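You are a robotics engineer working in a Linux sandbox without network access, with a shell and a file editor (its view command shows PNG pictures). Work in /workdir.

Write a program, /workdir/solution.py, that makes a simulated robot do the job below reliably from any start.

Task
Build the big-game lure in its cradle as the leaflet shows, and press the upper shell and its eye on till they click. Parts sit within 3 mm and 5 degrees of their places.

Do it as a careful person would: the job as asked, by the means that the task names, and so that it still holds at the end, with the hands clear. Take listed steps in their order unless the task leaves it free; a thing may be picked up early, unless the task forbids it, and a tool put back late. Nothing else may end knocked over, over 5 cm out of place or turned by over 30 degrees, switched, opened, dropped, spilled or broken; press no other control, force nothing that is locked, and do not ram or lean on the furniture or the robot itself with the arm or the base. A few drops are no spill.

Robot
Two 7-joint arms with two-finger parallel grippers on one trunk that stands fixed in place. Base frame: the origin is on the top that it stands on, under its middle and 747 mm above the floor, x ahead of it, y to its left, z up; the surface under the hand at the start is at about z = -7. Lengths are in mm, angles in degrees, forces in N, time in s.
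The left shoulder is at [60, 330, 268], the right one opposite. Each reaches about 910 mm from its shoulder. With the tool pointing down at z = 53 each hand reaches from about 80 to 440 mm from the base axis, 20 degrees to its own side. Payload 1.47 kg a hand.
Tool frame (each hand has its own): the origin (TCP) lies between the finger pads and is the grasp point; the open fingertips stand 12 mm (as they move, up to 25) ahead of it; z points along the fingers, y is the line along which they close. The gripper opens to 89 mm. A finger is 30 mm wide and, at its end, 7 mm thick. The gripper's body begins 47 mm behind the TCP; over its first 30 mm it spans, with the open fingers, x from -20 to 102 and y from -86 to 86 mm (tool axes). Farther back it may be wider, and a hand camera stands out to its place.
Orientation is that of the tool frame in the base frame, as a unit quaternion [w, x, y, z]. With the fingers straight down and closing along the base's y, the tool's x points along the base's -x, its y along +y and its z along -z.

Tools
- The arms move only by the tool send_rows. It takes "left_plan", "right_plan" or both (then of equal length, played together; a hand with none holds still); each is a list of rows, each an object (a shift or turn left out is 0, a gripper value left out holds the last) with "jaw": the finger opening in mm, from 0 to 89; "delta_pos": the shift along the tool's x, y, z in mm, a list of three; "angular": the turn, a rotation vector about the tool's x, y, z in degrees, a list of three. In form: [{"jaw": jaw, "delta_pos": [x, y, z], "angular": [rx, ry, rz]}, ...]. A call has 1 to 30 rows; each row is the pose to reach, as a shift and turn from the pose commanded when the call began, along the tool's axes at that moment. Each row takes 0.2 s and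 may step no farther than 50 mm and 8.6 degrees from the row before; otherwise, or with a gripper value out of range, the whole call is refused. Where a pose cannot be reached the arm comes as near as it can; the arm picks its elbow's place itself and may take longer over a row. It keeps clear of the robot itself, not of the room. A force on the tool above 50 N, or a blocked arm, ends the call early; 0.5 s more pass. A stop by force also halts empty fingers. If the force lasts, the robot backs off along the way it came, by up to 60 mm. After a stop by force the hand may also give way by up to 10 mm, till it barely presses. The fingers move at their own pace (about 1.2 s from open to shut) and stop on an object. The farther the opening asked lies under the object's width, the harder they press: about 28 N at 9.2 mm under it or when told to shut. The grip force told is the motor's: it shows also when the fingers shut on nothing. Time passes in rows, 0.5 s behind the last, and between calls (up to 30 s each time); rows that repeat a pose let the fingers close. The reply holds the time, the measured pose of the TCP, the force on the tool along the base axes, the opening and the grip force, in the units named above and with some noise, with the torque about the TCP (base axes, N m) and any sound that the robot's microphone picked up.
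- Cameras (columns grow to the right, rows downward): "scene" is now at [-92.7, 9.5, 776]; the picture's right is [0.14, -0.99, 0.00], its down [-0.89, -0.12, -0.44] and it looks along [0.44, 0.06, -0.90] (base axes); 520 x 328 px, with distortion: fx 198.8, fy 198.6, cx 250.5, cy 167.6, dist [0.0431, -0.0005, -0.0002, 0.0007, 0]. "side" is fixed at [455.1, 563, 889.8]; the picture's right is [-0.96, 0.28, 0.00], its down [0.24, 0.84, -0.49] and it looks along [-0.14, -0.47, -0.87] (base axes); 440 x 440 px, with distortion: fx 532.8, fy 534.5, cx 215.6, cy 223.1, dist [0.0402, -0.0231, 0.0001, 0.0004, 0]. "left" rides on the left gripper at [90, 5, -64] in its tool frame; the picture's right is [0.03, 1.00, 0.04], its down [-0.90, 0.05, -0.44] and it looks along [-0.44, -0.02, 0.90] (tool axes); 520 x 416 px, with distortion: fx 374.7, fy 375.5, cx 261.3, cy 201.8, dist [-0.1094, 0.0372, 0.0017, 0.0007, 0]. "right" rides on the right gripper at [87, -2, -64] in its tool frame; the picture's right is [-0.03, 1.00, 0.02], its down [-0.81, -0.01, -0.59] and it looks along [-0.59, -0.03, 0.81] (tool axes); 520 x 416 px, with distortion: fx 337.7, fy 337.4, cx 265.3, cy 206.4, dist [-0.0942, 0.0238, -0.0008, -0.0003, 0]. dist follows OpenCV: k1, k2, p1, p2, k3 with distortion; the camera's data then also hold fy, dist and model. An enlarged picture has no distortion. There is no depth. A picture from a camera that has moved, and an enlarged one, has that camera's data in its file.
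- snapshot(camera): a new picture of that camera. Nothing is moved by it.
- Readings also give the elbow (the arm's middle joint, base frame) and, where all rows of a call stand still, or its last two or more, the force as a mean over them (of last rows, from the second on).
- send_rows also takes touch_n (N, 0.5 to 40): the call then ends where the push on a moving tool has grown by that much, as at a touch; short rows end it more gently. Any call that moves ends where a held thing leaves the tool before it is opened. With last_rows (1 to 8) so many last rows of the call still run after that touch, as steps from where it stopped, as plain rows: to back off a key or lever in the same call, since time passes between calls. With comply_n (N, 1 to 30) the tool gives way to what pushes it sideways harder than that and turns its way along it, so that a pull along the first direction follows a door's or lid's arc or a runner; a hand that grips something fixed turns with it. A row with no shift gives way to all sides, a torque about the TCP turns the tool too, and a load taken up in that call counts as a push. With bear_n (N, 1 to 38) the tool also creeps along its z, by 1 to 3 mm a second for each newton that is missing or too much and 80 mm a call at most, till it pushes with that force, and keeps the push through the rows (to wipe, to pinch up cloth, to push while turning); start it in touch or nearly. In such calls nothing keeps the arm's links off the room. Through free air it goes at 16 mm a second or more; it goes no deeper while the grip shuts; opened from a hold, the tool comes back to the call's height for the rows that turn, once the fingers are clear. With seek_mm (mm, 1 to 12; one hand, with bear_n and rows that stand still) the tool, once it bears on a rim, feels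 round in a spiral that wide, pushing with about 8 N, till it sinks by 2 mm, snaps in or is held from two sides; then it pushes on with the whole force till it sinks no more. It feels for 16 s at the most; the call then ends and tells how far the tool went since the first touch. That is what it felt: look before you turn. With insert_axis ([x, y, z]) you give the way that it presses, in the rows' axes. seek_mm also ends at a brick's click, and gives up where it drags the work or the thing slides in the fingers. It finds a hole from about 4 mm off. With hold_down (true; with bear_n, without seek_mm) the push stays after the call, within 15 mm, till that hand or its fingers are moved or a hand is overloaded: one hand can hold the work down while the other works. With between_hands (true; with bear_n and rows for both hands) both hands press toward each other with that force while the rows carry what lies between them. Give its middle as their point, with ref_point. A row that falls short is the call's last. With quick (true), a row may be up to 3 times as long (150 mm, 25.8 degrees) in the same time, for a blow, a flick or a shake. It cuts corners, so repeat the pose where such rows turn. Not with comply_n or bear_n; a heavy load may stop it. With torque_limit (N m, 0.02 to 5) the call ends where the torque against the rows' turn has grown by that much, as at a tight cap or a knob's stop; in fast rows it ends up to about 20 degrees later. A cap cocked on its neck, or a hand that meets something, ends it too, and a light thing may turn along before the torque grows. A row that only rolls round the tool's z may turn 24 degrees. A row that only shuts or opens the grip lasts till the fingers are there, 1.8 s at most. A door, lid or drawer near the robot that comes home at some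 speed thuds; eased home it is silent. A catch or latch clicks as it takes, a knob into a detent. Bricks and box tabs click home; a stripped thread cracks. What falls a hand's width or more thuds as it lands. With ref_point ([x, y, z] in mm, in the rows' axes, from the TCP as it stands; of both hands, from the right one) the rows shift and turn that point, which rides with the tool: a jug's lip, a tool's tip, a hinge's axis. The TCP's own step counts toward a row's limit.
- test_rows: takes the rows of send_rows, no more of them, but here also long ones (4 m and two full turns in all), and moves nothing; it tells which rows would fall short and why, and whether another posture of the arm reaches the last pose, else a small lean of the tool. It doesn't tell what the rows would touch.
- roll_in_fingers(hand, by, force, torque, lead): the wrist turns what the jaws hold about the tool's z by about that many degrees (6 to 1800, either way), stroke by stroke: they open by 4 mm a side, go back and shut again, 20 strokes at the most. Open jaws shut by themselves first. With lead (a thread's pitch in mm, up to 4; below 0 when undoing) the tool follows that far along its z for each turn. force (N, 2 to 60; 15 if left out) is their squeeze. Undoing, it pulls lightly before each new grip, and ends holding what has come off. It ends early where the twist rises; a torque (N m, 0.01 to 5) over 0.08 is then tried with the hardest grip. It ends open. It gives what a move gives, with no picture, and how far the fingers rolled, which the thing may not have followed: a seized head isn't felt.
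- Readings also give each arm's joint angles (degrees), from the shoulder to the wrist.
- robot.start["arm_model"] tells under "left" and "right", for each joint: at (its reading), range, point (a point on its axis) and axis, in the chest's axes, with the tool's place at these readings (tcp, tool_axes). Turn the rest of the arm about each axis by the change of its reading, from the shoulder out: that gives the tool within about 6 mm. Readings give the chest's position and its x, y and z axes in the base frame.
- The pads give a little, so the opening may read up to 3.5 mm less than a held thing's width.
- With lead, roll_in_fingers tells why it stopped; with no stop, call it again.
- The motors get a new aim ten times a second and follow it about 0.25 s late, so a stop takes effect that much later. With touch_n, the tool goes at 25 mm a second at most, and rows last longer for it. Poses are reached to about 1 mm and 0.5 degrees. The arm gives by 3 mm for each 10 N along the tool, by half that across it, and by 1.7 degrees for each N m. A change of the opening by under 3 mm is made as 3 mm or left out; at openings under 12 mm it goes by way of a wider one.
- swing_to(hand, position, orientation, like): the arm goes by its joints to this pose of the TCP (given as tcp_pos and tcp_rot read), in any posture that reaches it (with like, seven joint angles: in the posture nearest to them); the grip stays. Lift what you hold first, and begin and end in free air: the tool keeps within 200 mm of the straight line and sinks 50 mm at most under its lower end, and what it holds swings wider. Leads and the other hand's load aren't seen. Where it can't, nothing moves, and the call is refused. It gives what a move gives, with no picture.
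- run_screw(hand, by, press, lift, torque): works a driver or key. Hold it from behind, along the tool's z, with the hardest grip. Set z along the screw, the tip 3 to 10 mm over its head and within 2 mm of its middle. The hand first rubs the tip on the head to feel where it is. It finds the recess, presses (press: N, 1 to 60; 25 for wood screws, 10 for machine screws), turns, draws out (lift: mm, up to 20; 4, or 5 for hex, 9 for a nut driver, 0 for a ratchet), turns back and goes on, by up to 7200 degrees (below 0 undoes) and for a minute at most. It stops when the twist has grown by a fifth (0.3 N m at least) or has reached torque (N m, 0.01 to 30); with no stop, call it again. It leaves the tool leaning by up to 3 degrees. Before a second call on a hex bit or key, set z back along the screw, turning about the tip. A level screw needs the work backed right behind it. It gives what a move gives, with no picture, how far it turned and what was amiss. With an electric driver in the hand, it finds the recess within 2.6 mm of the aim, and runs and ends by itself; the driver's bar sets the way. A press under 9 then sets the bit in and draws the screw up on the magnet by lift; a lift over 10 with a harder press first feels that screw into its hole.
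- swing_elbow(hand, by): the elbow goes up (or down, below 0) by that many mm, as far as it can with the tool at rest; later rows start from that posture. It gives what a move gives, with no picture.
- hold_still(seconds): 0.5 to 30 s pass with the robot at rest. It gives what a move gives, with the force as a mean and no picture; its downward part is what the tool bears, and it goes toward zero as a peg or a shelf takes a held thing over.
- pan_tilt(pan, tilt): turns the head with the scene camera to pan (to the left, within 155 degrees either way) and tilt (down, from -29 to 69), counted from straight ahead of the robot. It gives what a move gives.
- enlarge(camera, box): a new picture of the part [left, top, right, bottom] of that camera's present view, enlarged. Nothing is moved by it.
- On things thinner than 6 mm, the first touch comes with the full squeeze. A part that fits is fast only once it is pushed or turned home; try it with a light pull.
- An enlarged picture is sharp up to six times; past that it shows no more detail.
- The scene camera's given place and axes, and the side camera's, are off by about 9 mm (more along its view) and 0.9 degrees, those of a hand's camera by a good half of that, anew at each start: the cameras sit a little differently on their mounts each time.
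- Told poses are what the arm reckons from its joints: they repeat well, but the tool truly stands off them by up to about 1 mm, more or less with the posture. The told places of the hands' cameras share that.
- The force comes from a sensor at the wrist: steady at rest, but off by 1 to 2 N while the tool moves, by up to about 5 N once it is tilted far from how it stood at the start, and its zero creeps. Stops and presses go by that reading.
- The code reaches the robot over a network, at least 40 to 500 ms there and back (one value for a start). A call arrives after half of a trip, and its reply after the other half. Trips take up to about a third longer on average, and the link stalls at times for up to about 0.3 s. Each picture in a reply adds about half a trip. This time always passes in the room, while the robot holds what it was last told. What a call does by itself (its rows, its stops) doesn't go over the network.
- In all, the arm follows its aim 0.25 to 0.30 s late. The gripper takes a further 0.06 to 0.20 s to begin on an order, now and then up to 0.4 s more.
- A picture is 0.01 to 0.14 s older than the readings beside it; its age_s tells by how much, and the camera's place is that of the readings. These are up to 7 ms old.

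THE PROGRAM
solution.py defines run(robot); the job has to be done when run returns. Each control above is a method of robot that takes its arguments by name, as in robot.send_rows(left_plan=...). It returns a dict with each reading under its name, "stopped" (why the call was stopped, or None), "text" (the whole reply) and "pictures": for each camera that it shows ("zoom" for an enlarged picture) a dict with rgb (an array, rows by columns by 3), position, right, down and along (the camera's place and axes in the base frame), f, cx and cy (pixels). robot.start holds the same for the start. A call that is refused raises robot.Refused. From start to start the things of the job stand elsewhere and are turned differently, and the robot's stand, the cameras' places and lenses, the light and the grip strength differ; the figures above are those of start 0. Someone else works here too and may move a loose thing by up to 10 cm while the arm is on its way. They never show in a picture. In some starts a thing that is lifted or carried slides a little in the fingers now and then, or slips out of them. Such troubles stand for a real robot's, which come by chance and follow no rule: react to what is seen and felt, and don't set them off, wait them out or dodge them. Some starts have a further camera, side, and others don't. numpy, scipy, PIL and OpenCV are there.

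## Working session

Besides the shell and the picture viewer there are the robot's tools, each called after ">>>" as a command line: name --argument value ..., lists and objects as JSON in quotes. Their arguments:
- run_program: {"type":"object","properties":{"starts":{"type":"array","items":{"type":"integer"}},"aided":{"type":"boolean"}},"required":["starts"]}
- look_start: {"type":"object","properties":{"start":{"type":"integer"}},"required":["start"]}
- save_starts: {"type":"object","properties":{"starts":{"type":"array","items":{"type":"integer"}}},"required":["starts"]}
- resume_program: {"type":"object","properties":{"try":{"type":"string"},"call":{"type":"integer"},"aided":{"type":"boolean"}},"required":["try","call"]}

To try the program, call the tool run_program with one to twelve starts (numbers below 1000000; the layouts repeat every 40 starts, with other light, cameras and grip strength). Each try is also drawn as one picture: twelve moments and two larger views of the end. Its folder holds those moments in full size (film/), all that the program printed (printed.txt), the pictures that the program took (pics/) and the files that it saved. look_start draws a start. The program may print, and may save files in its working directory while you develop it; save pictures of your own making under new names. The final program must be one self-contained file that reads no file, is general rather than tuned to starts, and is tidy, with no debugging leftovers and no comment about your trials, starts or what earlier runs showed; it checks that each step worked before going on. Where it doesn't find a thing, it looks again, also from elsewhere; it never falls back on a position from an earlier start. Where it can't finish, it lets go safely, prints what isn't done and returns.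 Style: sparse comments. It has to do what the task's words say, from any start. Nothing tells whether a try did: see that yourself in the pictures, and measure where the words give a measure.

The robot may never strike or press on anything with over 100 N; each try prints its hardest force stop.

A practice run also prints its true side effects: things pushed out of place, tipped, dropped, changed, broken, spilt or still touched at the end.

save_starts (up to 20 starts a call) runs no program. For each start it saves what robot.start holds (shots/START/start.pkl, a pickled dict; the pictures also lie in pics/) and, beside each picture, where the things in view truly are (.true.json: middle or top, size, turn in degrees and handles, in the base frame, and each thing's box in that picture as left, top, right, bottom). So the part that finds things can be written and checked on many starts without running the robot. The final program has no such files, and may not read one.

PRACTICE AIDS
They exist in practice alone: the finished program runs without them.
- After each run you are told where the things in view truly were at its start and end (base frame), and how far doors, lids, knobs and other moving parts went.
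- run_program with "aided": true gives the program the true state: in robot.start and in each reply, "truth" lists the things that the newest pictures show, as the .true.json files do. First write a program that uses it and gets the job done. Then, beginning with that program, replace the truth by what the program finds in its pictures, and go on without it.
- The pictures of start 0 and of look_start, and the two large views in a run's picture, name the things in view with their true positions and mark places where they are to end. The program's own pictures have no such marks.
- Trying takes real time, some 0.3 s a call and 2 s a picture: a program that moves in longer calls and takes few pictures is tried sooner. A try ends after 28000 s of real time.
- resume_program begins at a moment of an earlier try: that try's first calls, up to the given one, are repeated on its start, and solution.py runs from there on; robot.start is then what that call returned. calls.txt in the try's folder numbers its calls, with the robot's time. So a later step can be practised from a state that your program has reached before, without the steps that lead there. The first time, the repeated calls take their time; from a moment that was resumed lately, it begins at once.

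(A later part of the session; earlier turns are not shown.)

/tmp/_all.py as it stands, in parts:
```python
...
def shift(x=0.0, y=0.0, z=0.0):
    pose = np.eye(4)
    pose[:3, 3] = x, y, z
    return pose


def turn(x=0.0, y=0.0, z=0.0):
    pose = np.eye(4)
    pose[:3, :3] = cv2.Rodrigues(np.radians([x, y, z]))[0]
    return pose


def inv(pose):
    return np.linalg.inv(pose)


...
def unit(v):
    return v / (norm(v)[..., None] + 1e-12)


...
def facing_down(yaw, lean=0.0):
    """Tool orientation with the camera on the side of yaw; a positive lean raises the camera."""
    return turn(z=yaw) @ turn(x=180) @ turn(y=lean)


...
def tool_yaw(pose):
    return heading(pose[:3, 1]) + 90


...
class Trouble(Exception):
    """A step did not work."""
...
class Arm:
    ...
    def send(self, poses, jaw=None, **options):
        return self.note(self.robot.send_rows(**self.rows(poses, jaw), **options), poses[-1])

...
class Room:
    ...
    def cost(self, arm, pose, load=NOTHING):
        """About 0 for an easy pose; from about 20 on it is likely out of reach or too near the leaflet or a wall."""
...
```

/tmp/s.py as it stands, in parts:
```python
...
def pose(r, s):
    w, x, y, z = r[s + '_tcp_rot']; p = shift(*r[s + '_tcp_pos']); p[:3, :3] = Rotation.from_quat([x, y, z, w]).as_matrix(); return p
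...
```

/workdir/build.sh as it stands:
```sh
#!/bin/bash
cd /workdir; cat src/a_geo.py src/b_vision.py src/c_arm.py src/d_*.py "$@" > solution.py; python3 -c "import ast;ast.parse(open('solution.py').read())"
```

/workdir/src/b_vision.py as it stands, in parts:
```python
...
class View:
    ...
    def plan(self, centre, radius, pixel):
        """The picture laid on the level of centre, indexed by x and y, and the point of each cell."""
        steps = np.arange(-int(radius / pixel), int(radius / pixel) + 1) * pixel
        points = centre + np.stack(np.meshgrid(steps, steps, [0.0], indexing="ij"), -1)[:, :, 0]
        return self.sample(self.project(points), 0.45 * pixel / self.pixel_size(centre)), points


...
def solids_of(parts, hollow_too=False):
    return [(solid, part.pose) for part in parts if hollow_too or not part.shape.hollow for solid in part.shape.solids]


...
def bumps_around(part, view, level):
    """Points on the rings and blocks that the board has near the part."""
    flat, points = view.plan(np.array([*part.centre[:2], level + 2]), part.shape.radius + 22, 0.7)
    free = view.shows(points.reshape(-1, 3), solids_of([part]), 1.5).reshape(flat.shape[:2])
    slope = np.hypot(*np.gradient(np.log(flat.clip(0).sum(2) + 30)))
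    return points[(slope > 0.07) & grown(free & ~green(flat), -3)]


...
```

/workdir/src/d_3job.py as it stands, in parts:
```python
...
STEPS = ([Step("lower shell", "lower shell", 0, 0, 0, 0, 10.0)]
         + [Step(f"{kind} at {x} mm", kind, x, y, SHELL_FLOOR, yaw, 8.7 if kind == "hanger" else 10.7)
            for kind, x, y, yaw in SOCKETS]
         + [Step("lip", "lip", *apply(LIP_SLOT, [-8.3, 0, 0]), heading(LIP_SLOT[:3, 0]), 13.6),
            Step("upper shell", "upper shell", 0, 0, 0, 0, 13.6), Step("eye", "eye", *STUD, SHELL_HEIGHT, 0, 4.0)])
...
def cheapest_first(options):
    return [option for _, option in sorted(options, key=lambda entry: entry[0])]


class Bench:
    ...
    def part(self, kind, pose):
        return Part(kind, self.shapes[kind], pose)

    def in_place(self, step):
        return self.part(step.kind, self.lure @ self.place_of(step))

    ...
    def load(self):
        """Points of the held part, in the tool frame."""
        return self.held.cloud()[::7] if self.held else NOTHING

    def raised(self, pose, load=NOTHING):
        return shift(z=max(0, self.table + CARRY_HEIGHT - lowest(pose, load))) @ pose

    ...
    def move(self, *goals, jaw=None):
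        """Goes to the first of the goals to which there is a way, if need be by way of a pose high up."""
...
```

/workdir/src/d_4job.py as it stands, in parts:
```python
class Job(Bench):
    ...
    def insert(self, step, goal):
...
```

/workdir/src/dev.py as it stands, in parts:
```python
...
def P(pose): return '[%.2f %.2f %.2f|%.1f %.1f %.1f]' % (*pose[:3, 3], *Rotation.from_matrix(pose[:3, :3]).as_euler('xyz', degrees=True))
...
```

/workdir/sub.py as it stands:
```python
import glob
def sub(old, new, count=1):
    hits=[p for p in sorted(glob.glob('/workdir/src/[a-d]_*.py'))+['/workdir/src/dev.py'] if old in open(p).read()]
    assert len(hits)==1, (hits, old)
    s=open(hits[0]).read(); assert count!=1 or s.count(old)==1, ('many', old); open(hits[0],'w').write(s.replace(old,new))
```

View /workdir/v/show.png

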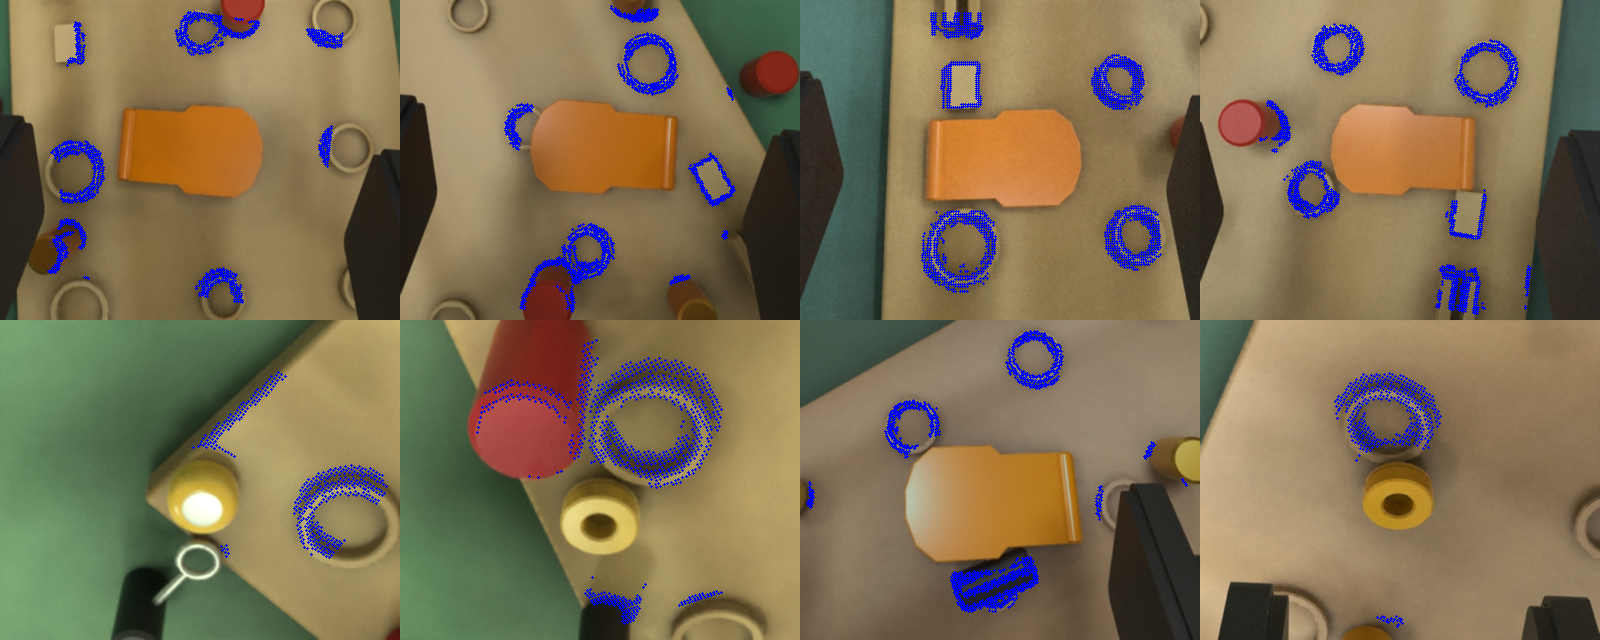

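```bash
cd /workdir && cat > /tmp/e.py <<'E'
import sys; sys.path.insert(0,'/workdir')
from sub import sub
sub("def bumps_around(part, view, level):", "def bumps_around(part, others, view, level):")
sub("solids_of([part]), 1.5)", "solids_of([part, *others]), 1.5)")
sub("bumps_around(part, view, board)", "bumps_around(part, near, view, board)")
sub("ways = [(slant, -0.2, 5, 0) for", "ways = [(slant, -0.2, 2, 0) for")
sub("def P(pose): return", "import warnings; warnings.filterwarnings('ignore', 'Gimbal')\ndef P(pose): return")
E
python3 /tmp/e.py
cat > src/x1.py <<'E'

DROPS = {'weight': 1, 'rattle': 1, 'hanger': 1, 'lip': 1, 'eye': 1}
_take, _from, _n = Job.take, {}, {}
def take(self, plan):
    _take(self, plan)
    kind = plan.part.kind
    if plan.grip.rest is not None or not DROPS.get(kind): return
    DROPS[kind] -= 1
    arm = self.arm; rng = np.random.default_rng(int(abs(arm.pose[0, 3]) * 100))
    c0 = _from.setdefault(kind, arm.pose[:3, 3].copy()); step = next(step for step in STEPS if step not in self.built)
    way = (self.in_place(step).centre - c0) * [1, 1, 0]; f = max(0, rng.uniform(-0.3, 1)); yaw = tool_yaw(arm.pose)
    if f:
        spot = (c0 + f * way) * [1, 1, 0]; tilt = inv(facing_down(yaw)) @ shift(*-arm.pose[:3, 3]) @ arm.pose @ turn(y=rng.uniform(-6, 6))
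        poses = [self.raised(shift(*spot) @ facing_down(yaw + y) @ tilt, self.load()) for y in range(-180, 180, 30)]
        with suppress(Trouble): self.move(*cheapest_first((self.room.cost(arm, p, self.load()), p) for p in poses)[:3])
    self.held = None
    arm.send([shift(*(unit(way) * 6 * k * (f > 0))) @ arm.aim for k in range(1, 5)], arm.opening + 20)
    self.last_seen[kind] = arm.pose[:3, 3]
    raise Trouble('DROP %s f%.1f' % (kind, f))
Job.take = take
_persist = Job.persist
Job.persist = lambda self, action, *a, times=3: _persist(self, action, *a, times=min(times, 5))
_search = Job.search; _fruitless = []
def search(self, kinds, fewest=0, most=12):
    _search(self, kinds, fewest, 2 if _fruitless else most)
    if not any(p.kind in kinds for p in self.loose): _fruitless.append(1)
Job.search = search
E
./build.sh src/x1.py src/dev.py; export OMP_NUM_THREADS=1 OPENBLAS_NUM_THREADS=1; (timeout 570 python3 off/t_fall.py lip,edge "range(0,40,3)" > /tmp/s0.txt 2>&1 &  timeout 570 python3 off/t_plan.py 0 25 31 28 33 > /tmp/s1.txt 2>&1; wait); cat /tmp/s0.txt /tmp/s1.txt; cp -r src bak/src_021
```

```text
lip 0:R15,L1 3:R12,R1 6:R10,R1 9:R16,R1 12:L29,R1 15:R15,L1 18:SR26,R8,R3 21:R11,L2 24:R11,R1 27:L29,R0 30:SR26,R8,R1 33:R12,R12 36:R13,R1 39:R28,L2 28s
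edge 0:R22,L2 3:R26,R2 6:SR26,R12,R2 9:R11,R1 12:R14,R1 15:R12,R1 18:R15,L2 21:NONE 24:R12,R1 27:R11,L1 30:R19,R2 33:SR28,L11,R2 36:R30,R1 39:SR25,R11,L2 38s
0 loL1 weR2 weR2/10 weR5/20 raR0 raLSR29 haR0 haR1 haR1 liR2 upL0 eyR2/10 34s
25 loL0 weR1 weR3/10 weLR25 raR1 raR2/10 haR3/10 haR6/10 haR0 liR4/20 upL0 eyR2/10 13s
31 loL2 weR0 weR3/10 weR5/20 raR1/10 raR13/30 haR2/10 haR9/10 haR3/10 liR2/10 upL1 eyR6/20 14s
28 loL9/30 weR0 weR0 weR0 raR0 raR0 haR1 haR2 haR0 liR0 upL1 eyR1/10 4s
33 loL0 weR0 weR5/20 weLSR31 raR0 raR0 haR1 haR10/30 haR3/10 liR1 upL1 eyR5/20 36s
```

```bash
cd /workdir; ls; cat build.sh; wc -l src/*; ls runs | tail -10
```

```text
bak
build.sh
mont.py
off
pics
runs
shots
solution.py
src
start0
sub.py
tab.py
tab2.py
v
#!/bin/bash
cd /workdir; cat src/a_geo.py src/b_vision.py src/c_arm.py src/d_*.py "$@" > solution.py; python3 -c "import ast;ast.parse(open('solution.py').read())"
   321 src/a_geo.py
   444 src/b_vision.py
   206 src/c_arm.py
    99 src/d_1room.py
   111 src/d_2grips.py
   342 src/d_3job.py
   459 src/d_4job.py
    47 src/dev.py
    26 src/e1.py
    57 src/e2.py
    26 src/e3.py
    64 src/x0.py
    27 src/x1.py
    20 src/x2.py
  2249 total
019_start31
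019_start33
019_start35
020_start10
020_start14
020_start18
020_start21
020_start30
020_start36
020_start8
```

```bash
cd /workdir; cat src/x1.py; cat src/dev.py; ./build.sh src/x1.py src/dev.py; tail -5 solution.py
```

```text
DROPS = {'weight': 1, 'rattle': 1, 'hanger': 1, 'lip': 1, 'eye': 1}
_take, _from, _n = Job.take, {}, {}
def take(self, plan):
    _take(self, plan)
    kind = plan.part.kind
    if plan.grip.rest is not None or not DROPS.get(kind): return
    DROPS[kind] -= 1
    arm = self.arm; rng = np.random.default_rng(int(abs(arm.pose[0, 3]) * 100))
    c0 = _from.setdefault(kind, arm.pose[:3, 3].copy()); step = next(step for step in STEPS if step not in self.built)
    way = (self.in_place(step).centre - c0) * [1, 1, 0]; f = max(0, rng.uniform(-0.3, 1)); yaw = tool_yaw(arm.pose)
    if f:
        spot = (c0 + f * way) * [1, 1, 0]; tilt = inv(facing_down(yaw)) @ shift(*-arm.pose[:3, 3]) @ arm.pose @ turn(y=rng.uniform(-6, 6))
        poses = [self.raised(shift(*spot) @ facing_down(yaw + y) @ tilt, self.load()) for y in range(-180, 180, 30)]
        with suppress(Trouble): self.move(*cheapest_first((self.room.cost(arm, p, self.load()), p) for p in poses)[:3])
    self.held = None
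    arm.send([shift(*(unit(way) * 6 * k * (f > 0))) @ arm.aim for k in range(1, 5)], arm.opening + 20)
    self.last_seen[kind] = arm.pose[:3, 3]
    raise Trouble('DROP %s f%.1f' % (kind, f))
Job.take = take
_persist = Job.persist
Job.persist = lambda self, action, *a, times=3: _persist(self, action, *a, times=min(times, 5))
_search = Job.search; _fruitless = []
def search(self, kinds, fewest=0, most=12):
    _search(self, kinds, fewest, 2 if _fruitless else most)
    if not any(p.kind in kinds for p in self.loose): _fruitless.append(1)
Job.search = search

import pickle as _pk, time as _time, builtins as _b, os as _os, zlib as _z
np.set_printoptions(suppress=True, precision=2, linewidth=200)
DUMP, SEEN, _T = [], [], [0.0]
OFFLINE = 'OFFLINE' in globals()
_LOG = None if OFFLINE else open('log.txt', 'w')
import warnings; warnings.filterwarnings('ignore', 'Gimbal')
def P(pose): return '[%.2f %.2f %.2f|%.1f %.1f %.1f]' % (*pose[:3, 3], *Rotation.from_matrix(pose[:3, :3]).as_euler('xyz', degrees=True))
def log(*a, when=True, reply=None, seen=None, view=None, **kw):
    if reply is not None:
        _T[0] = reply['t']
        extra = {k: v for k, v in reply.items() if v is not None and not k.startswith(('left', 'right', 'chest', 'head')) and not k.startswith(('stops so', 'stopped in', 'hardest')) and k not in ('t', 'text', 'pictures', 'truth', 'arm_model')}
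        if 'as much as was asked' in str(extra.get('stopped')): extra = {k: v for k, v in extra.items() if not k.startswith('stopped')}
        if not extra: return
        a = ('REPLY', extra)
    if seen is not None:
        if seen[0]: seen[0].merit, seen[0].contrast, seen[0].colour = seen[1], seen[2:], np.ones(3); SEEN.append(seen[0])
        return
    if view is not None:
        if OFFLINE: return
        DUMP.append(dict(tag=a[0], t=_T[0], jpg=cv2.imencode('.jpg', np.clip(view.rgb[..., ::-1] + 0.5, 0, 255).astype(np.uint8), [1, 97, cv2.IMWRITE_JPEG_SAMPLING_FACTOR, cv2.IMWRITE_JPEG_SAMPLING_FACTOR_444])[1],
                     state={k: v for k, v in view.__dict__.items() if k not in ('rgb', 'blockers')}, blockers=[(s.corners, p) for s, p in view.blockers],
                     **{k: [(p.kind, p.pose) for p in v] if k == 'parts' else v for k, v in kw.items()}))
        a = ('  view', len(DUMP) - 1) + a
    if when:
        _b.print('%.0f' % _T[0], *[P(x) if getattr(x, 'shape', 0) == (4, 4) else '%.2f' % x if isinstance(x, (float, np.floating)) else x for x in a], file=_LOG, flush=True)
def T(robot, name): return [t for t in robot.start['truth'] if name in t['name']]
if not OFFLINE:
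    _run = run
    def print(*a): _b.print(*a); log('PRINT', *a)
    CALLS = []
    class _Rec:
        def __init__(s, r): s._r, s._last = r, r.start
        def __getattr__(s, n):
            f = getattr(s._r, n)
            if n not in ('send_rows', 'swing_to', 'swing_elbow', 'test_rows'): return f
            def g(**k):
                c = dict(name=n, args=k, before={a: b for a, b in s._last.items() if a.startswith(('left', 'right', 't')) and a not in ('text', 'truth')}); CALLS.append(c)
                try: r = f(**k)
                except s._r.Refused as e: c['refused'] = str(e); raise
                c['after'] = {a: b for a, b in r.items() if a not in ('pictures', 'truth')}
                if n != 'test_rows': s._last = r
                return r
            return g
    def run(robot):
        try: _run(_Rec(robot))
        finally: _pk.dump(DUMP, open('dump.pkl', 'wb')); _pk.dump((robot.start['arm_model'], robot.start['chest position'], CALLS), open('calls.pkl', 'wb'))
                return r
            return g
    def run(robot):
        try: _run(_Rec(robot))
        finally: _pk.dump(DUMP, open('dump.pkl', 'wb')); _pk.dump((robot.start['arm_model'], robot.start['chest position'], CALLS), open('calls.pkl', 'wb'))
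```

>>> run_program --starts '[1,5,11,17,19,32,34]' --aided true

```text
start 1: the program ran to its end; ended at 1727 s after 942 calls; force stops 0; side effects: none; picture: runs/021_start1/film.png
truly, at the start (base frame, mm): lure cradle middle [277.0, 68.0, 10.0], turned 119.0 degrees; lower lure shell middle [294.0, 450.0, 16.0], turned 112.0 degrees; brass weight middle [433.0, -177.0, 16.0], turned -8.0 degrees; brass weight middle [265.0, -246.0, 7.0], turned -126.0 degrees; brass weight middle [233.0, -162.0, 1.0], turned 111.0 degrees; lure rattle middle [400.0, -287.0, 16.0], turned -103.0 degrees; lure rattle middle [380.0, -85.0, 16.0], turned -135.0 degrees; hook hanger middle [353.0, -124.0, 15.0], turned 126.0 degrees; hook hanger middle [443.0, -245.0, 15.0], turned 124.0 degrees; hook hanger middle [380.0, -233.0, 15.0], turned 111.0 degrees; diving lip middle [429.0, -249.0, 20.0], turned -74.0 degrees; upper lure shell middle [187.0, 391.0, 14.0], turned -77.0 degrees; lure eye middle [327.0, -297.0, 15.0], turned -73.0 degrees; lure leaflet middle [555.0, 189.0, 127.0], turned -90.0 degrees; orange t-shirt middle [467.0, -462.0, 26.0], its own corners (two of the hem, then the upper outer ends) [[486.0, -539.0, -4.0], [464.0, -470.0, -4.0], [555.0, -396.0, -5.0], [402.0, -530.0, -5.0]], the middle of its top edge [474.0, -376.0, -1.0], 21% lying open; lure fittings board middle [356.0, -202.0, 4.0], turned -73.0 degrees
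truly, at the end (base frame, mm): lure cradle middle [277.0, 69.0, 10.0], turned 119.0 degrees; lower lure shell middle [270.0, 64.0, 27.0], turned 119.0 degrees; brass weight middle [282.0, 68.0, 30.0], turned -79.0 degrees; brass weight middle [301.0, 24.0, 30.0], turned 90.0 degrees; brass weight middle [292.0, 46.0, 30.0], turned 76.0 degrees; lure rattle middle [252.0, 70.0, 30.0], turned -110.0 degrees; lure rattle middle [240.0, 99.0, 30.0], turned -71.0 degrees; hook hanger middle [319.0, -24.0, 29.0], turned -61.0 degrees; hook hanger middle [278.0, 101.0, 29.0], turned 30.0 degrees; hook hanger middle [221.0, 154.0, 29.0], turned 119.0 degrees; diving lip middle [254.0, 148.0, 31.0], turned 68.0 degrees; upper lure shell middle [270.0, 64.0, 42.0], turned 119.0 degrees; lure eye middle [228.0, 133.0, 52.0], turned 63.0 degrees; folded orange t-shirt middle [194.0, -500.0, 25.0], turned -78.0 degrees; lure body board middle [255.0, 392.0, -1.0], turned -75.0 degrees; folded orange t-shirt middle [203.0, -494.0, 4.0], turned -81.0 degrees
Trying again: DROP weight f0.4.
Trying again: DROP rattle f0.9.
Trying again: DROP hanger f0.0.
Trying again: there is no way to take the hanger.
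Trying again: DROP lip f0.3.
Trying again: DROP eye f0.5.
Trying again: the fingers met something above the eye.
Trying again: the fingers missed the eye.
Trying again: the fingers met something above the eye.
The lure is built.

start 5: the program ran to its end; ended at 2286 s after 1553 calls; force stops 0; side effects: lure eye is still touched; picture: runs/021_start5/film.png
truly, at the start (base frame, mm): lure cradle middle [298.0, -33.0, 14.0], turned -101.0 degrees; lower lure shell middle [422.0, 209.0, 19.0], turned 126.0 degrees; brass weight middle [176.0, -328.0, 19.0], turned 7.0 degrees; brass weight middle [248.0, -398.0, 11.0], turned -60.0 degrees; brass weight middle [275.0, -326.0, 19.0], turned -138.0 degrees; lure rattle middle [208.0, -339.0, 19.0], turned -177.0 degrees; lure rattle middle [177.0, -270.0, 19.0], turned 56.0 degrees; hook hanger middle [287.0, -414.0, 9.0], turned 180.0 degrees; hook hanger middle [354.0, -325.0, 9.0], turned 26.0 degrees; hook hanger middle [223.0, -239.0, 18.0], turned -62.0 degrees; diving lip middle [297.0, -332.0, 23.0], turned -94.0 degrees; upper lure shell middle [313.0, 333.0, 16.0], turned -95.0 degrees; lure eye middle [191.0, -362.0, 16.0], turned -94.0 degrees; lure leaflet middle [576.0, 34.0, 129.0], turned -102.0 degrees; orange t-shirt middle [276.0, -592.0, 28.0], its own corners (two of the hem, then the upper outer ends) [[267.0, -671.0, -2.0], [271.0, -598.0, -2.0], [382.0, -561.0, -2.0], [191.0, -632.0, -2.0]], the middle of its top edge [313.0, -514.0, 2.0], 21% lying open; lure body board middle [354.0, 265.0, 1.0], turned -101.0 degrees
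truly, at the end (base frame, mm): lure cradle middle [298.0, -33.0, 14.0], turned -101.0 degrees; lower lure shell middle [307.0, -34.0, 31.0], turned -101.0 degrees; brass weight middle [301.0, -5.0, 35.0], turned 61.0 degrees; brass weight middle [294.0, -30.0, 35.0], turned 161.0 degrees; brass weight middle [309.0, 20.0, 35.0], turned -81.0 degrees; lure rattle middle [309.0, -83.0, 35.0], turned 0.0 degrees; lure rattle middle [317.0, -51.0, 35.0], turned 122.0 degrees; hook hanger middle [286.0, -141.0, 34.0], turned -100.0 degrees; hook hanger middle [327.0, 73.0, 34.0], turned 79.0 degrees; hook hanger middle [276.0, -59.0, 34.0], turned 171.0 degrees; diving lip middle [265.0, -113.0, 36.0], turned -152.0 degrees; upper lure shell middle [307.0, -34.0, 47.0], turned -101.0 degrees; lure eye middle [291.0, 388.0, 285.0], turned -75.0 degrees; orange t-shirt middle [276.0, -592.0, 28.0], its own corners (two of the hem, then the upper outer ends) [[267.0, -671.0, -2.0], [271.0, -598.0, -2.0], [382.0, -561.0, -2.0], [191.0, -632.0, -2.0]], the middle of its top edge [313.0, -514.0, 2.0], 21% lying open; lure body board middle [354.0, 265.0, 1.0], turned -101.0 degrees; lure fittings board middle [250.0, -293.0, 6.0], turned -93.0 degrees
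Trying again: DROP weight f0.0.
Trying again: DROP rattle f0.6.
Trying again: the rattle is not where it was.
Trying again: the rattle is not where it was.
Trying again: the rattle is not where it was.
Trying again: the rattle is not where it was.
Trying again: DROP hanger f0.8.
Trying again: row 1 steps farther than a row can; nothing moved.
Trying again: DROP lip f0.6.
Trying again: the lip is not where it was.
Trying again: the lip is not where it was.
Trying again: the lip is not where it was.
Trying again: DROP eye f0.6.
Trying again: the left arm finds no way.
Trying again: no eye is to be seen.
Trying again: no eye is to be seen.
Giving up: no eye is to be seen.
Not done: eye.

start 11: the program ran to its end; ended at 674 s after 367 calls; force stops 0; side effects: none; picture: runs/021_start11/film.png
truly, at the start (base frame, mm): lure cradle middle [262.0, 3.0, 9.0], turned 172.0 degrees; lower lure shell middle [416.0, 261.0, 14.0], turned -96.0 degrees; brass weight middle [187.0, -403.0, 6.0], turned -123.0 degrees; brass weight middle [345.0, -332.0, 6.0], turned -175.0 degrees; brass weight middle [326.0, -211.0, 6.0], turned 126.0 degrees; lure rattle middle [246.0, -261.0, 16.0], turned -2.0 degrees; lure rattle middle [262.0, -196.0, 6.0], turned -25.0 degrees; hook hanger middle [274.0, -308.0, 15.0], turned -111.0 degrees; hook hanger middle [259.0, -346.0, 15.0], turned 90.0 degrees; diving lip middle [284.0, -354.0, 19.0], turned -117.0 degrees; upper lure shell middle [307.0, 225.0, 13.0], turned 75.0 degrees; lure eye middle [193.0, -370.0, 15.0], turned -101.0 degrees; lure leaflet middle [591.0, 36.0, 126.0], turned -108.0 degrees; orange t-shirt middle [276.0, -595.0, 26.0], its own corners (two of the hem, then the upper outer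 ends) [[267.0, -674.0, -5.0], [271.0, -601.0, -5.0], [382.0, -565.0, -5.0], [191.0, -635.0, -5.0]], the middle of its top edge [314.0, -517.0, -1.0], 21% lying open; folded orange t-shirt middle [8.0, -532.0, 25.0], turned -99.0 degrees; lure body board middle [351.0, 213.0, -2.0], turned -95.0 degrees
truly, at the end (base frame, mm): lure cradle middle [262.0, 3.0, 9.0], turned 172.0 degrees; lower lure shell middle [261.0, -5.0, 25.0], turned 172.0 degrees; brass weight middle [287.0, 2.0, 28.0], turned -93.0 degrees; brass weight middle [407.0, -254.0, 0.0], turned -112.0 degrees; brass weight middle [310.0, -4.0, 28.0], turned 156.0 degrees; lure rattle middle [246.0, -261.0, 16.0], turned -2.0 degrees; lure rattle middle [262.0, -196.0, 6.0], turned -25.0 degrees; hook hanger middle [274.0, -308.0, 15.0], turned -111.0 degrees; hook hanger middle [180.0, -287.0, 15.0], turned 169.0 degrees; hook hanger middle [259.0, -346.0, 15.0], turned 90.0 degrees; diving lip middle [284.0, -354.0, 19.0], turned -117.0 degrees; upper lure shell middle [307.0, 225.0, 13.0], turned 75.0 degrees; lure eye middle [193.0, -370.0, 15.0], turned -101.0 degrees; orange t-shirt middle [276.0, -595.0, 26.0], its own corners (two of the hem, then the upper outer ends) [[267.0, -674.0, -5.0], [271.0, -601.0, -5.0], [382.0, -565.0, -5.0], [191.0, -635.0, -5.0]], the middle of its top edge [314.0, -517.0, -1.0], 21% lying open; lure fittings board middle [259.0, -305.0, 4.0], turned -101.0 degrees; lure body board middle [351.0, 213.0, -2.0], turned -95.0 degrees
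Trying again: the part slipped out of the fingers.
Trying again: DROP weight f0.3.
Trying again: the weight is not where it was.
Trying again: the weight is not where it was.
Trying again: there is no way to take the weight.
Trying again: the weight is not where it was.
Giving up: the weight is not where it was.
Not done: weight at -2 mm, rattle at 14 mm, rattle at 44 mm, hanger at 91 mm, hanger at 28 mm, hanger at -91 mm, lip, upper shell, eye.

start 17: the program did not end by itself; ended at 190 s after 122 calls; force stops 0; side effects: none; picture: runs/021_start17/film.png
truly, at the start (base frame, mm): lure cradle middle [195.0, 38.0, 12.0], turned 180.0 degrees; lower lure shell middle [207.0, 401.0, 18.0], turned 73.0 degrees; brass weight middle [179.0, -226.0, 3.0], turned -55.0 degrees; brass weight middle [331.0, -252.0, 19.0], turned 70.0 degrees; brass weight middle [288.0, -205.0, 19.0], turned -42.0 degrees; lure rattle middle [343.0, -171.0, 19.0], turned 173.0 degrees; lure rattle middle [221.0, -178.0, 19.0], turned -79.0 degrees; hook hanger middle [286.0, -331.0, 17.0], turned 71.0 degrees; hook hanger middle [314.0, -141.0, 8.0], turned -180.0 degrees; hook hanger middle [197.0, -309.0, 8.0], turned 167.0 degrees; diving lip middle [335.0, -296.0, 22.0], turned -80.0 degrees; upper lure shell middle [271.0, 373.0, 16.0], turned -123.0 degrees; lure eye middle [246.0, -345.0, 18.0], turned -81.0 degrees; lure leaflet middle [543.0, 76.0, 130.0], turned -82.0 degrees; orange t-shirt middle [376.0, -516.0, 29.0], its own corners (two of the hem, then the upper outer ends) [[387.0, -594.0, -1.0], [372.0, -523.0, -1.0], [470.0, -459.0, -2.0], [304.0, -577.0, -2.0]], the middle of its top edge [391.0, -431.0, 2.0], 21% lying open; lure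 fittings board middle [286.0, -260.0, 7.0], turned -81.0 degrees
truly, at the end (base frame, mm): lure cradle middle [195.0, 38.0, 12.0], turned 180.0 degrees; lower lure shell middle [207.0, 401.0, 18.0], turned 73.0 degrees; brass weight middle [179.0, -226.0, 3.0], turned -55.0 degrees; brass weight middle [331.0, -252.0, 19.0], turned 70.0 degrees; brass weight middle [288.0, -205.0, 19.0], turned -42.0 degrees; lure rattle middle [343.0, -171.0, 19.0], turned 173.0 degrees; lure rattle middle [221.0, -178.0, 19.0], turned -79.0 degrees; hook hanger middle [286.0, -331.0, 17.0], turned 71.0 degrees; hook hanger middle [314.0, -141.0, 8.0], turned -180.0 degrees; hook hanger middle [197.0, -309.0, 8.0], turned 167.0 degrees; diving lip middle [335.0, -296.0, 22.0], turned -80.0 degrees; upper lure shell middle [271.0, 373.0, 16.0], turned -123.0 degrees; lure eye middle [246.0, -345.0, 18.0], turned -81.0 degrees; lure body board middle [240.0, 388.0, 2.0], turned -97.0 degrees; orange t-shirt middle [376.0, -516.0, 29.0], its own corners (two of the hem, then the upper outer ends) [[387.0, -594.0, -1.0], [372.0, -523.0, -1.0], [470.0, -459.0, -2.0], [304.0, -577.0, -2.0]], the middle of its top edge [391.0, -431.0, 2.0], 21% lying open; folded orange t-shirt middle [100.0, -527.0, 28.0], turned -84.0 degrees

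start 19: the program ran to its end; ended at 1165 s after 801 calls; force stops 0; side effects: none; picture: runs/021_start19/film.png
truly, at the start (base frame, mm): lure cradle middle [257.0, -191.0, 9.0], turned 40.0 degrees; lower lure shell middle [354.0, 152.0, 16.0], turned 98.0 degrees; brass weight middle [286.0, -359.0, 7.0], turned -159.0 degrees; brass weight middle [223.0, -386.0, 15.0], turned -20.0 degrees; brass weight middle [191.0, -533.0, 7.0], turned 53.0 degrees; lure rattle middle [357.0, -420.0, 15.0], turned -87.0 degrees; lure rattle middle [322.0, -413.0, 15.0], turned 62.0 degrees; hook hanger middle [329.0, -365.0, 14.0], turned 95.0 degrees; hook hanger middle [264.0, -503.0, 14.0], turned 137.0 degrees; hook hanger middle [255.0, -416.0, 14.0], turned -91.0 degrees; diving lip middle [359.0, -516.0, 19.0], turned -72.0 degrees; upper lure shell middle [193.0, 136.0, 13.0], turned -167.0 degrees; lure eye middle [234.0, -555.0, 14.0], turned -90.0 degrees; lure leaflet middle [556.0, -62.0, 127.0], turned -89.0 degrees; folded orange t-shirt middle [66.0, -728.0, 25.0], turned -91.0 degrees; folded orange t-shirt middle [76.0, -724.0, 4.0], turned -94.0 degrees
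truly, at the end (base frame, mm): lure cradle middle [257.0, -191.0, 9.0], turned 40.0 degrees; lower lure shell middle [253.0, -185.0, 25.0], turned 40.0 degrees; brass weight middle [222.0, -220.0, 28.0], turned -85.0 degrees; brass weight middle [241.0, -208.0, 28.0], turned 32.0 degrees; brass weight middle [260.0, -196.0, 28.0], turned 51.0 degrees; lure rattle middle [256.0, -167.0, 28.0], turned 3.0 degrees; lure rattle middle [279.0, -151.0, 28.0], turned 122.0 degrees; hook hanger middle [181.0, -247.0, 27.0], turned -139.0 degrees; hook hanger middle [327.0, -123.0, 27.0], turned 40.0 degrees; hook hanger middle [289.0, -186.0, 27.0], turned -50.0 degrees; diving lip middle [328.0, -154.0, 29.0], turned -9.0 degrees; upper lure shell middle [253.0, -185.0, 39.0], turned 40.0 degrees; lure eye middle [309.0, -134.0, 49.0], turned 39.0 degrees; lure fittings board middle [287.0, -473.0, 4.0], turned -90.0 degrees; lure body board middle [298.0, 132.0, -1.0], turned -76.0 degrees; orange t-shirt middle [341.0, -752.0, 26.0], its own corners (two of the hem, then the upper outer ends) [[343.0, -831.0, -4.0], [337.0, -759.0, -4.0], [442.0, -707.0, -5.0], [262.0, -804.0, -5.0]], the middle of its top edge [367.0, -670.0, -1.0], 21% lying open
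Trying again: DROP weight f0.5.
Trying again: DROP rattle f0.0.
Trying again: DROP hanger f0.1.
Trying again: DROP lip f0.0.
Trying again: the fingers missed the lip.
Trying again: DROP eye f0.2.
The lure is built.

start 32: the program ran to its end; ended at 731 s after 365 calls; force stops 0; side effects: none; picture: runs/021_start32/film.png
truly, at the start (base frame, mm): lure cradle middle [249.0, -112.0, 11.0], turned -19.0 degrees; lower lure shell middle [358.0, 181.0, 17.0], turned -104.0 degrees; brass weight middle [210.0, -302.0, 8.0], turned -69.0 degrees; brass weight middle [303.0, -498.0, 17.0], turned 172.0 degrees; brass weight middle [146.0, -481.0, 8.0], turned 46.0 degrees; lure rattle middle [244.0, -462.0, 17.0], turned -118.0 degrees; lure rattle middle [192.0, -358.0, 18.0], turned -13.0 degrees; hook hanger middle [279.0, -532.0, 7.0], turned -91.0 degrees; hook hanger middle [152.0, -412.0, 7.0], turned 76.0 degrees; hook hanger middle [219.0, -526.0, 7.0], turned -54.0 degrees; diving lip middle [279.0, -463.0, 21.0], turned -103.0 degrees; upper lure shell middle [230.0, 192.0, 15.0], turned -91.0 degrees; lure eye middle [185.0, -486.0, 15.0], turned -92.0 degrees; lure leaflet middle [547.0, -69.0, 127.0], turned -90.0 degrees; folded orange t-shirt middle [6.0, -661.0, 26.0], turned -95.0 degrees; folded orange t-shirt middle [17.0, -658.0, 4.0], turned -97.0 degrees
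truly, at the end (base frame, mm): lure cradle middle [249.0, -112.0, 11.0], turned -19.0 degrees; lower lure shell middle [252.0, -103.0, 28.0], turned -19.0 degrees; brass weight middle [200.0, -93.0, 32.0], turned -18.0 degrees; brass weight middle [300.0, -519.0, 6.0], turned 164.0 degrees; brass weight middle [222.0, -104.0, 32.0], turned -16.0 degrees; lure rattle middle [245.0, -461.0, 17.0], turned -119.0 degrees; lure rattle middle [192.0, -358.0, 17.0], turned -13.0 degrees; hook hanger middle [279.0, -532.0, 7.0], turned -91.0 degrees; hook hanger middle [152.0, -412.0, 7.0], turned 76.0 degrees; hook hanger middle [219.0, -526.0, 7.0], turned -54.0 degrees; diving lip middle [279.0, -463.0, 21.0], turned -103.0 degrees; upper lure shell middle [230.0, 192.0, 15.0], turned -91.0 degrees; lure eye middle [185.0, -486.0, 15.0], turned -92.0 degrees; lure fittings board middle [243.0, -411.0, 4.0], turned -92.0 degrees; lure body board middle [303.0, 205.0, -1.0], turned -90.0 degrees; orange t-shirt middle [280.0, -701.0, 26.0], its own corners (two of the hem, then the upper outer ends) [[276.0, -780.0, -4.0], [275.0, -708.0, -4.0], [382.0, -662.0, -5.0], [198.0, -748.0, -5.0]], the middle of its top edge [310.0, -620.0, -1.0], 21% lying open
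Trying again: the part slipped out of the fingers.
Trying again: DROP weight f0.0.
Trying again: there is no way to take the weight.
Trying again: there is no way to take the weight.
Trying again: there is no way to take the weight.
Trying again: there is no way to take the weight.
Giving up: there is no way to take the weight.
Not done: weight at -2 mm, rattle at 14 mm, rattle at 44 mm, hanger at 91 mm, hanger at 28 mm, hanger at -91 mm, lip, upper shell, eye.

start 34: the program ran to its end; ended at 1160 s after 591 calls; force stops 0; side effects: none; picture: runs/021_start34/film.png
truly, at the start (base frame, mm): lure cradle middle [307.0, 104.0, 16.0], turned 15.0 degrees; lower lure shell middle [203.0, 458.0, 22.0], turned -86.0 degrees; brass weight middle [257.0, -109.0, 13.0], turned 50.0 degrees; brass weight middle [277.0, -298.0, 22.0], turned -68.0 degrees; brass weight middle [444.0, -257.0, 13.0], turned -177.0 degrees; lure rattle middle [462.0, -290.0, 8.0], turned 97.0 degrees; lure rattle middle [431.0, -136.0, 13.0], turned 178.0 degrees; hook hanger middle [311.0, -154.0, 21.0], turned -44.0 degrees; hook hanger middle [316.0, -102.0, 12.0], turned 167.0 degrees; hook hanger middle [390.0, -153.0, 21.0], turned 8.0 degrees; diving lip middle [413.0, -235.0, 26.0], turned -78.0 degrees; upper lure shell middle [340.0, 473.0, 20.0], turned -93.0 degrees; lure eye middle [299.0, -288.0, 20.0], turned -84.0 degrees; lure leaflet middle [597.0, 184.0, 133.0], turned -79.0 degrees; lure fittings board middle [346.0, -208.0, 10.0], turned -84.0 degrees; orange t-shirt middle [457.0, -470.0, 32.0], its own corners (two of the hem, then the upper outer ends) [[472.0, -548.0, 1.0], [453.0, -478.0, 1.0], [548.0, -408.0, 1.0], [388.0, -534.0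, 1.0]], the middle of its top edge [468.0, -384.0, 5.0], 21% lying open
truly, at the end (base frame, mm): lure cradle middle [307.0, 104.0, 16.0], turned 15.0 degrees; lower lure shell middle [306.0, 113.0, 33.0], turned 14.0 degrees; brass weight middle [259.0, 94.0, 36.0], turned 63.0 degrees; brass weight middle [283.0, 96.0, 36.0], turned 6.0 degrees; brass weight middle [297.0, 121.0, 30.0], turned -124.0 degrees; lure rattle middle [462.0, -290.0, 8.0], turned 97.0 degrees; lure rattle middle [431.0, -136.0, 13.0], turned 178.0 degrees; hook hanger middle [311.0, -154.0, 21.0], turned -44.0 degrees; hook hanger middle [316.0, -102.0, 12.0], turned 167.0 degrees; hook hanger middle [390.0, -153.0, 21.0], turned 8.0 degrees; diving lip middle [413.0, -235.0, 26.0], turned -78.0 degrees; upper lure shell middle [340.0, 473.0, 20.0], turned -93.0 degrees; lure eye middle [299.0, -288.0, 20.0], turned -84.0 degrees; folded orange t-shirt middle [182.0, -494.0, 31.0], turned -81.0 degrees; lure body board middle [278.0, 426.0, 4.0], turned -91.0 degrees; folded orange t-shirt middle [191.0, -488.0, 10.0], turned -84.0 degrees
Trying again: DROP weight f1.0.
Trying again: there is no way to take the weight.
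Trying again: there is no way to take the weight.
Trying again: no weight is to be seen.
Trying again: no weight is to be seen.
Giving up: no weight is to be seen.
Not done: weight at -2 mm, rattle at 14 mm, rattle at 44 mm, hanger at 91 mm, hanger at 28 mm, hanger at -91 mm, lip, upper shell, eye.
```

```bash
cd /workdir; cat runs/021_start17/printed.txt | tail -20; tail -8 runs/021_start17/log.txt | cut -c1-200; ls runs/021_start17; tail -3 runs/021_start17/calls.txt | cut -c1-200
```

```text
22   view 0 scene 0.96
69 calibrated [2.40 -4.02 3.86|-0.3 -0.4 -0.0] [195.02 30.69 16.30|0.0 0.0 179.4] 0.93 0.37
76   view 1 survey [ 205.02 -244.31] 0
76 loose [('eye', 242, -347, 13), ('han', 324, -142, 10), ('han', 283, -341, 17), ('rat', 220, -177, 18), ('lip', 334, -296, 19), ('han', 207, -311, 9), ('wei', 286, -204, 15), ('rat', 343, -171, 17),
108   view 2 survey [ 205.02 -244.31] 75
108 loose [('rat', 221, -178, 17), ('han', 207, -311, 8), ('lip', 335, -293, 23), ('eye', 245, -353, 11), ('weiL', 179, -228, 0), ('han', 283, -343, 14), ('wei', 288, -206, 17), ('rat', 344, -171, 18)
179 calibrated [-0.83 0.99 -11.13|-0.0 0.5 -0.1] [194.91 30.26 16.29|0.0 0.0 179.4] 0.93 0.17
188   view 3 survey [204.91 305.26] 20
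calls.txt
film
film.png
log.txt
pics
printed.txt
solution.py
120 189.9 s enlarge
121 190.1 s enlarge
122 190.3 s enlarge
```

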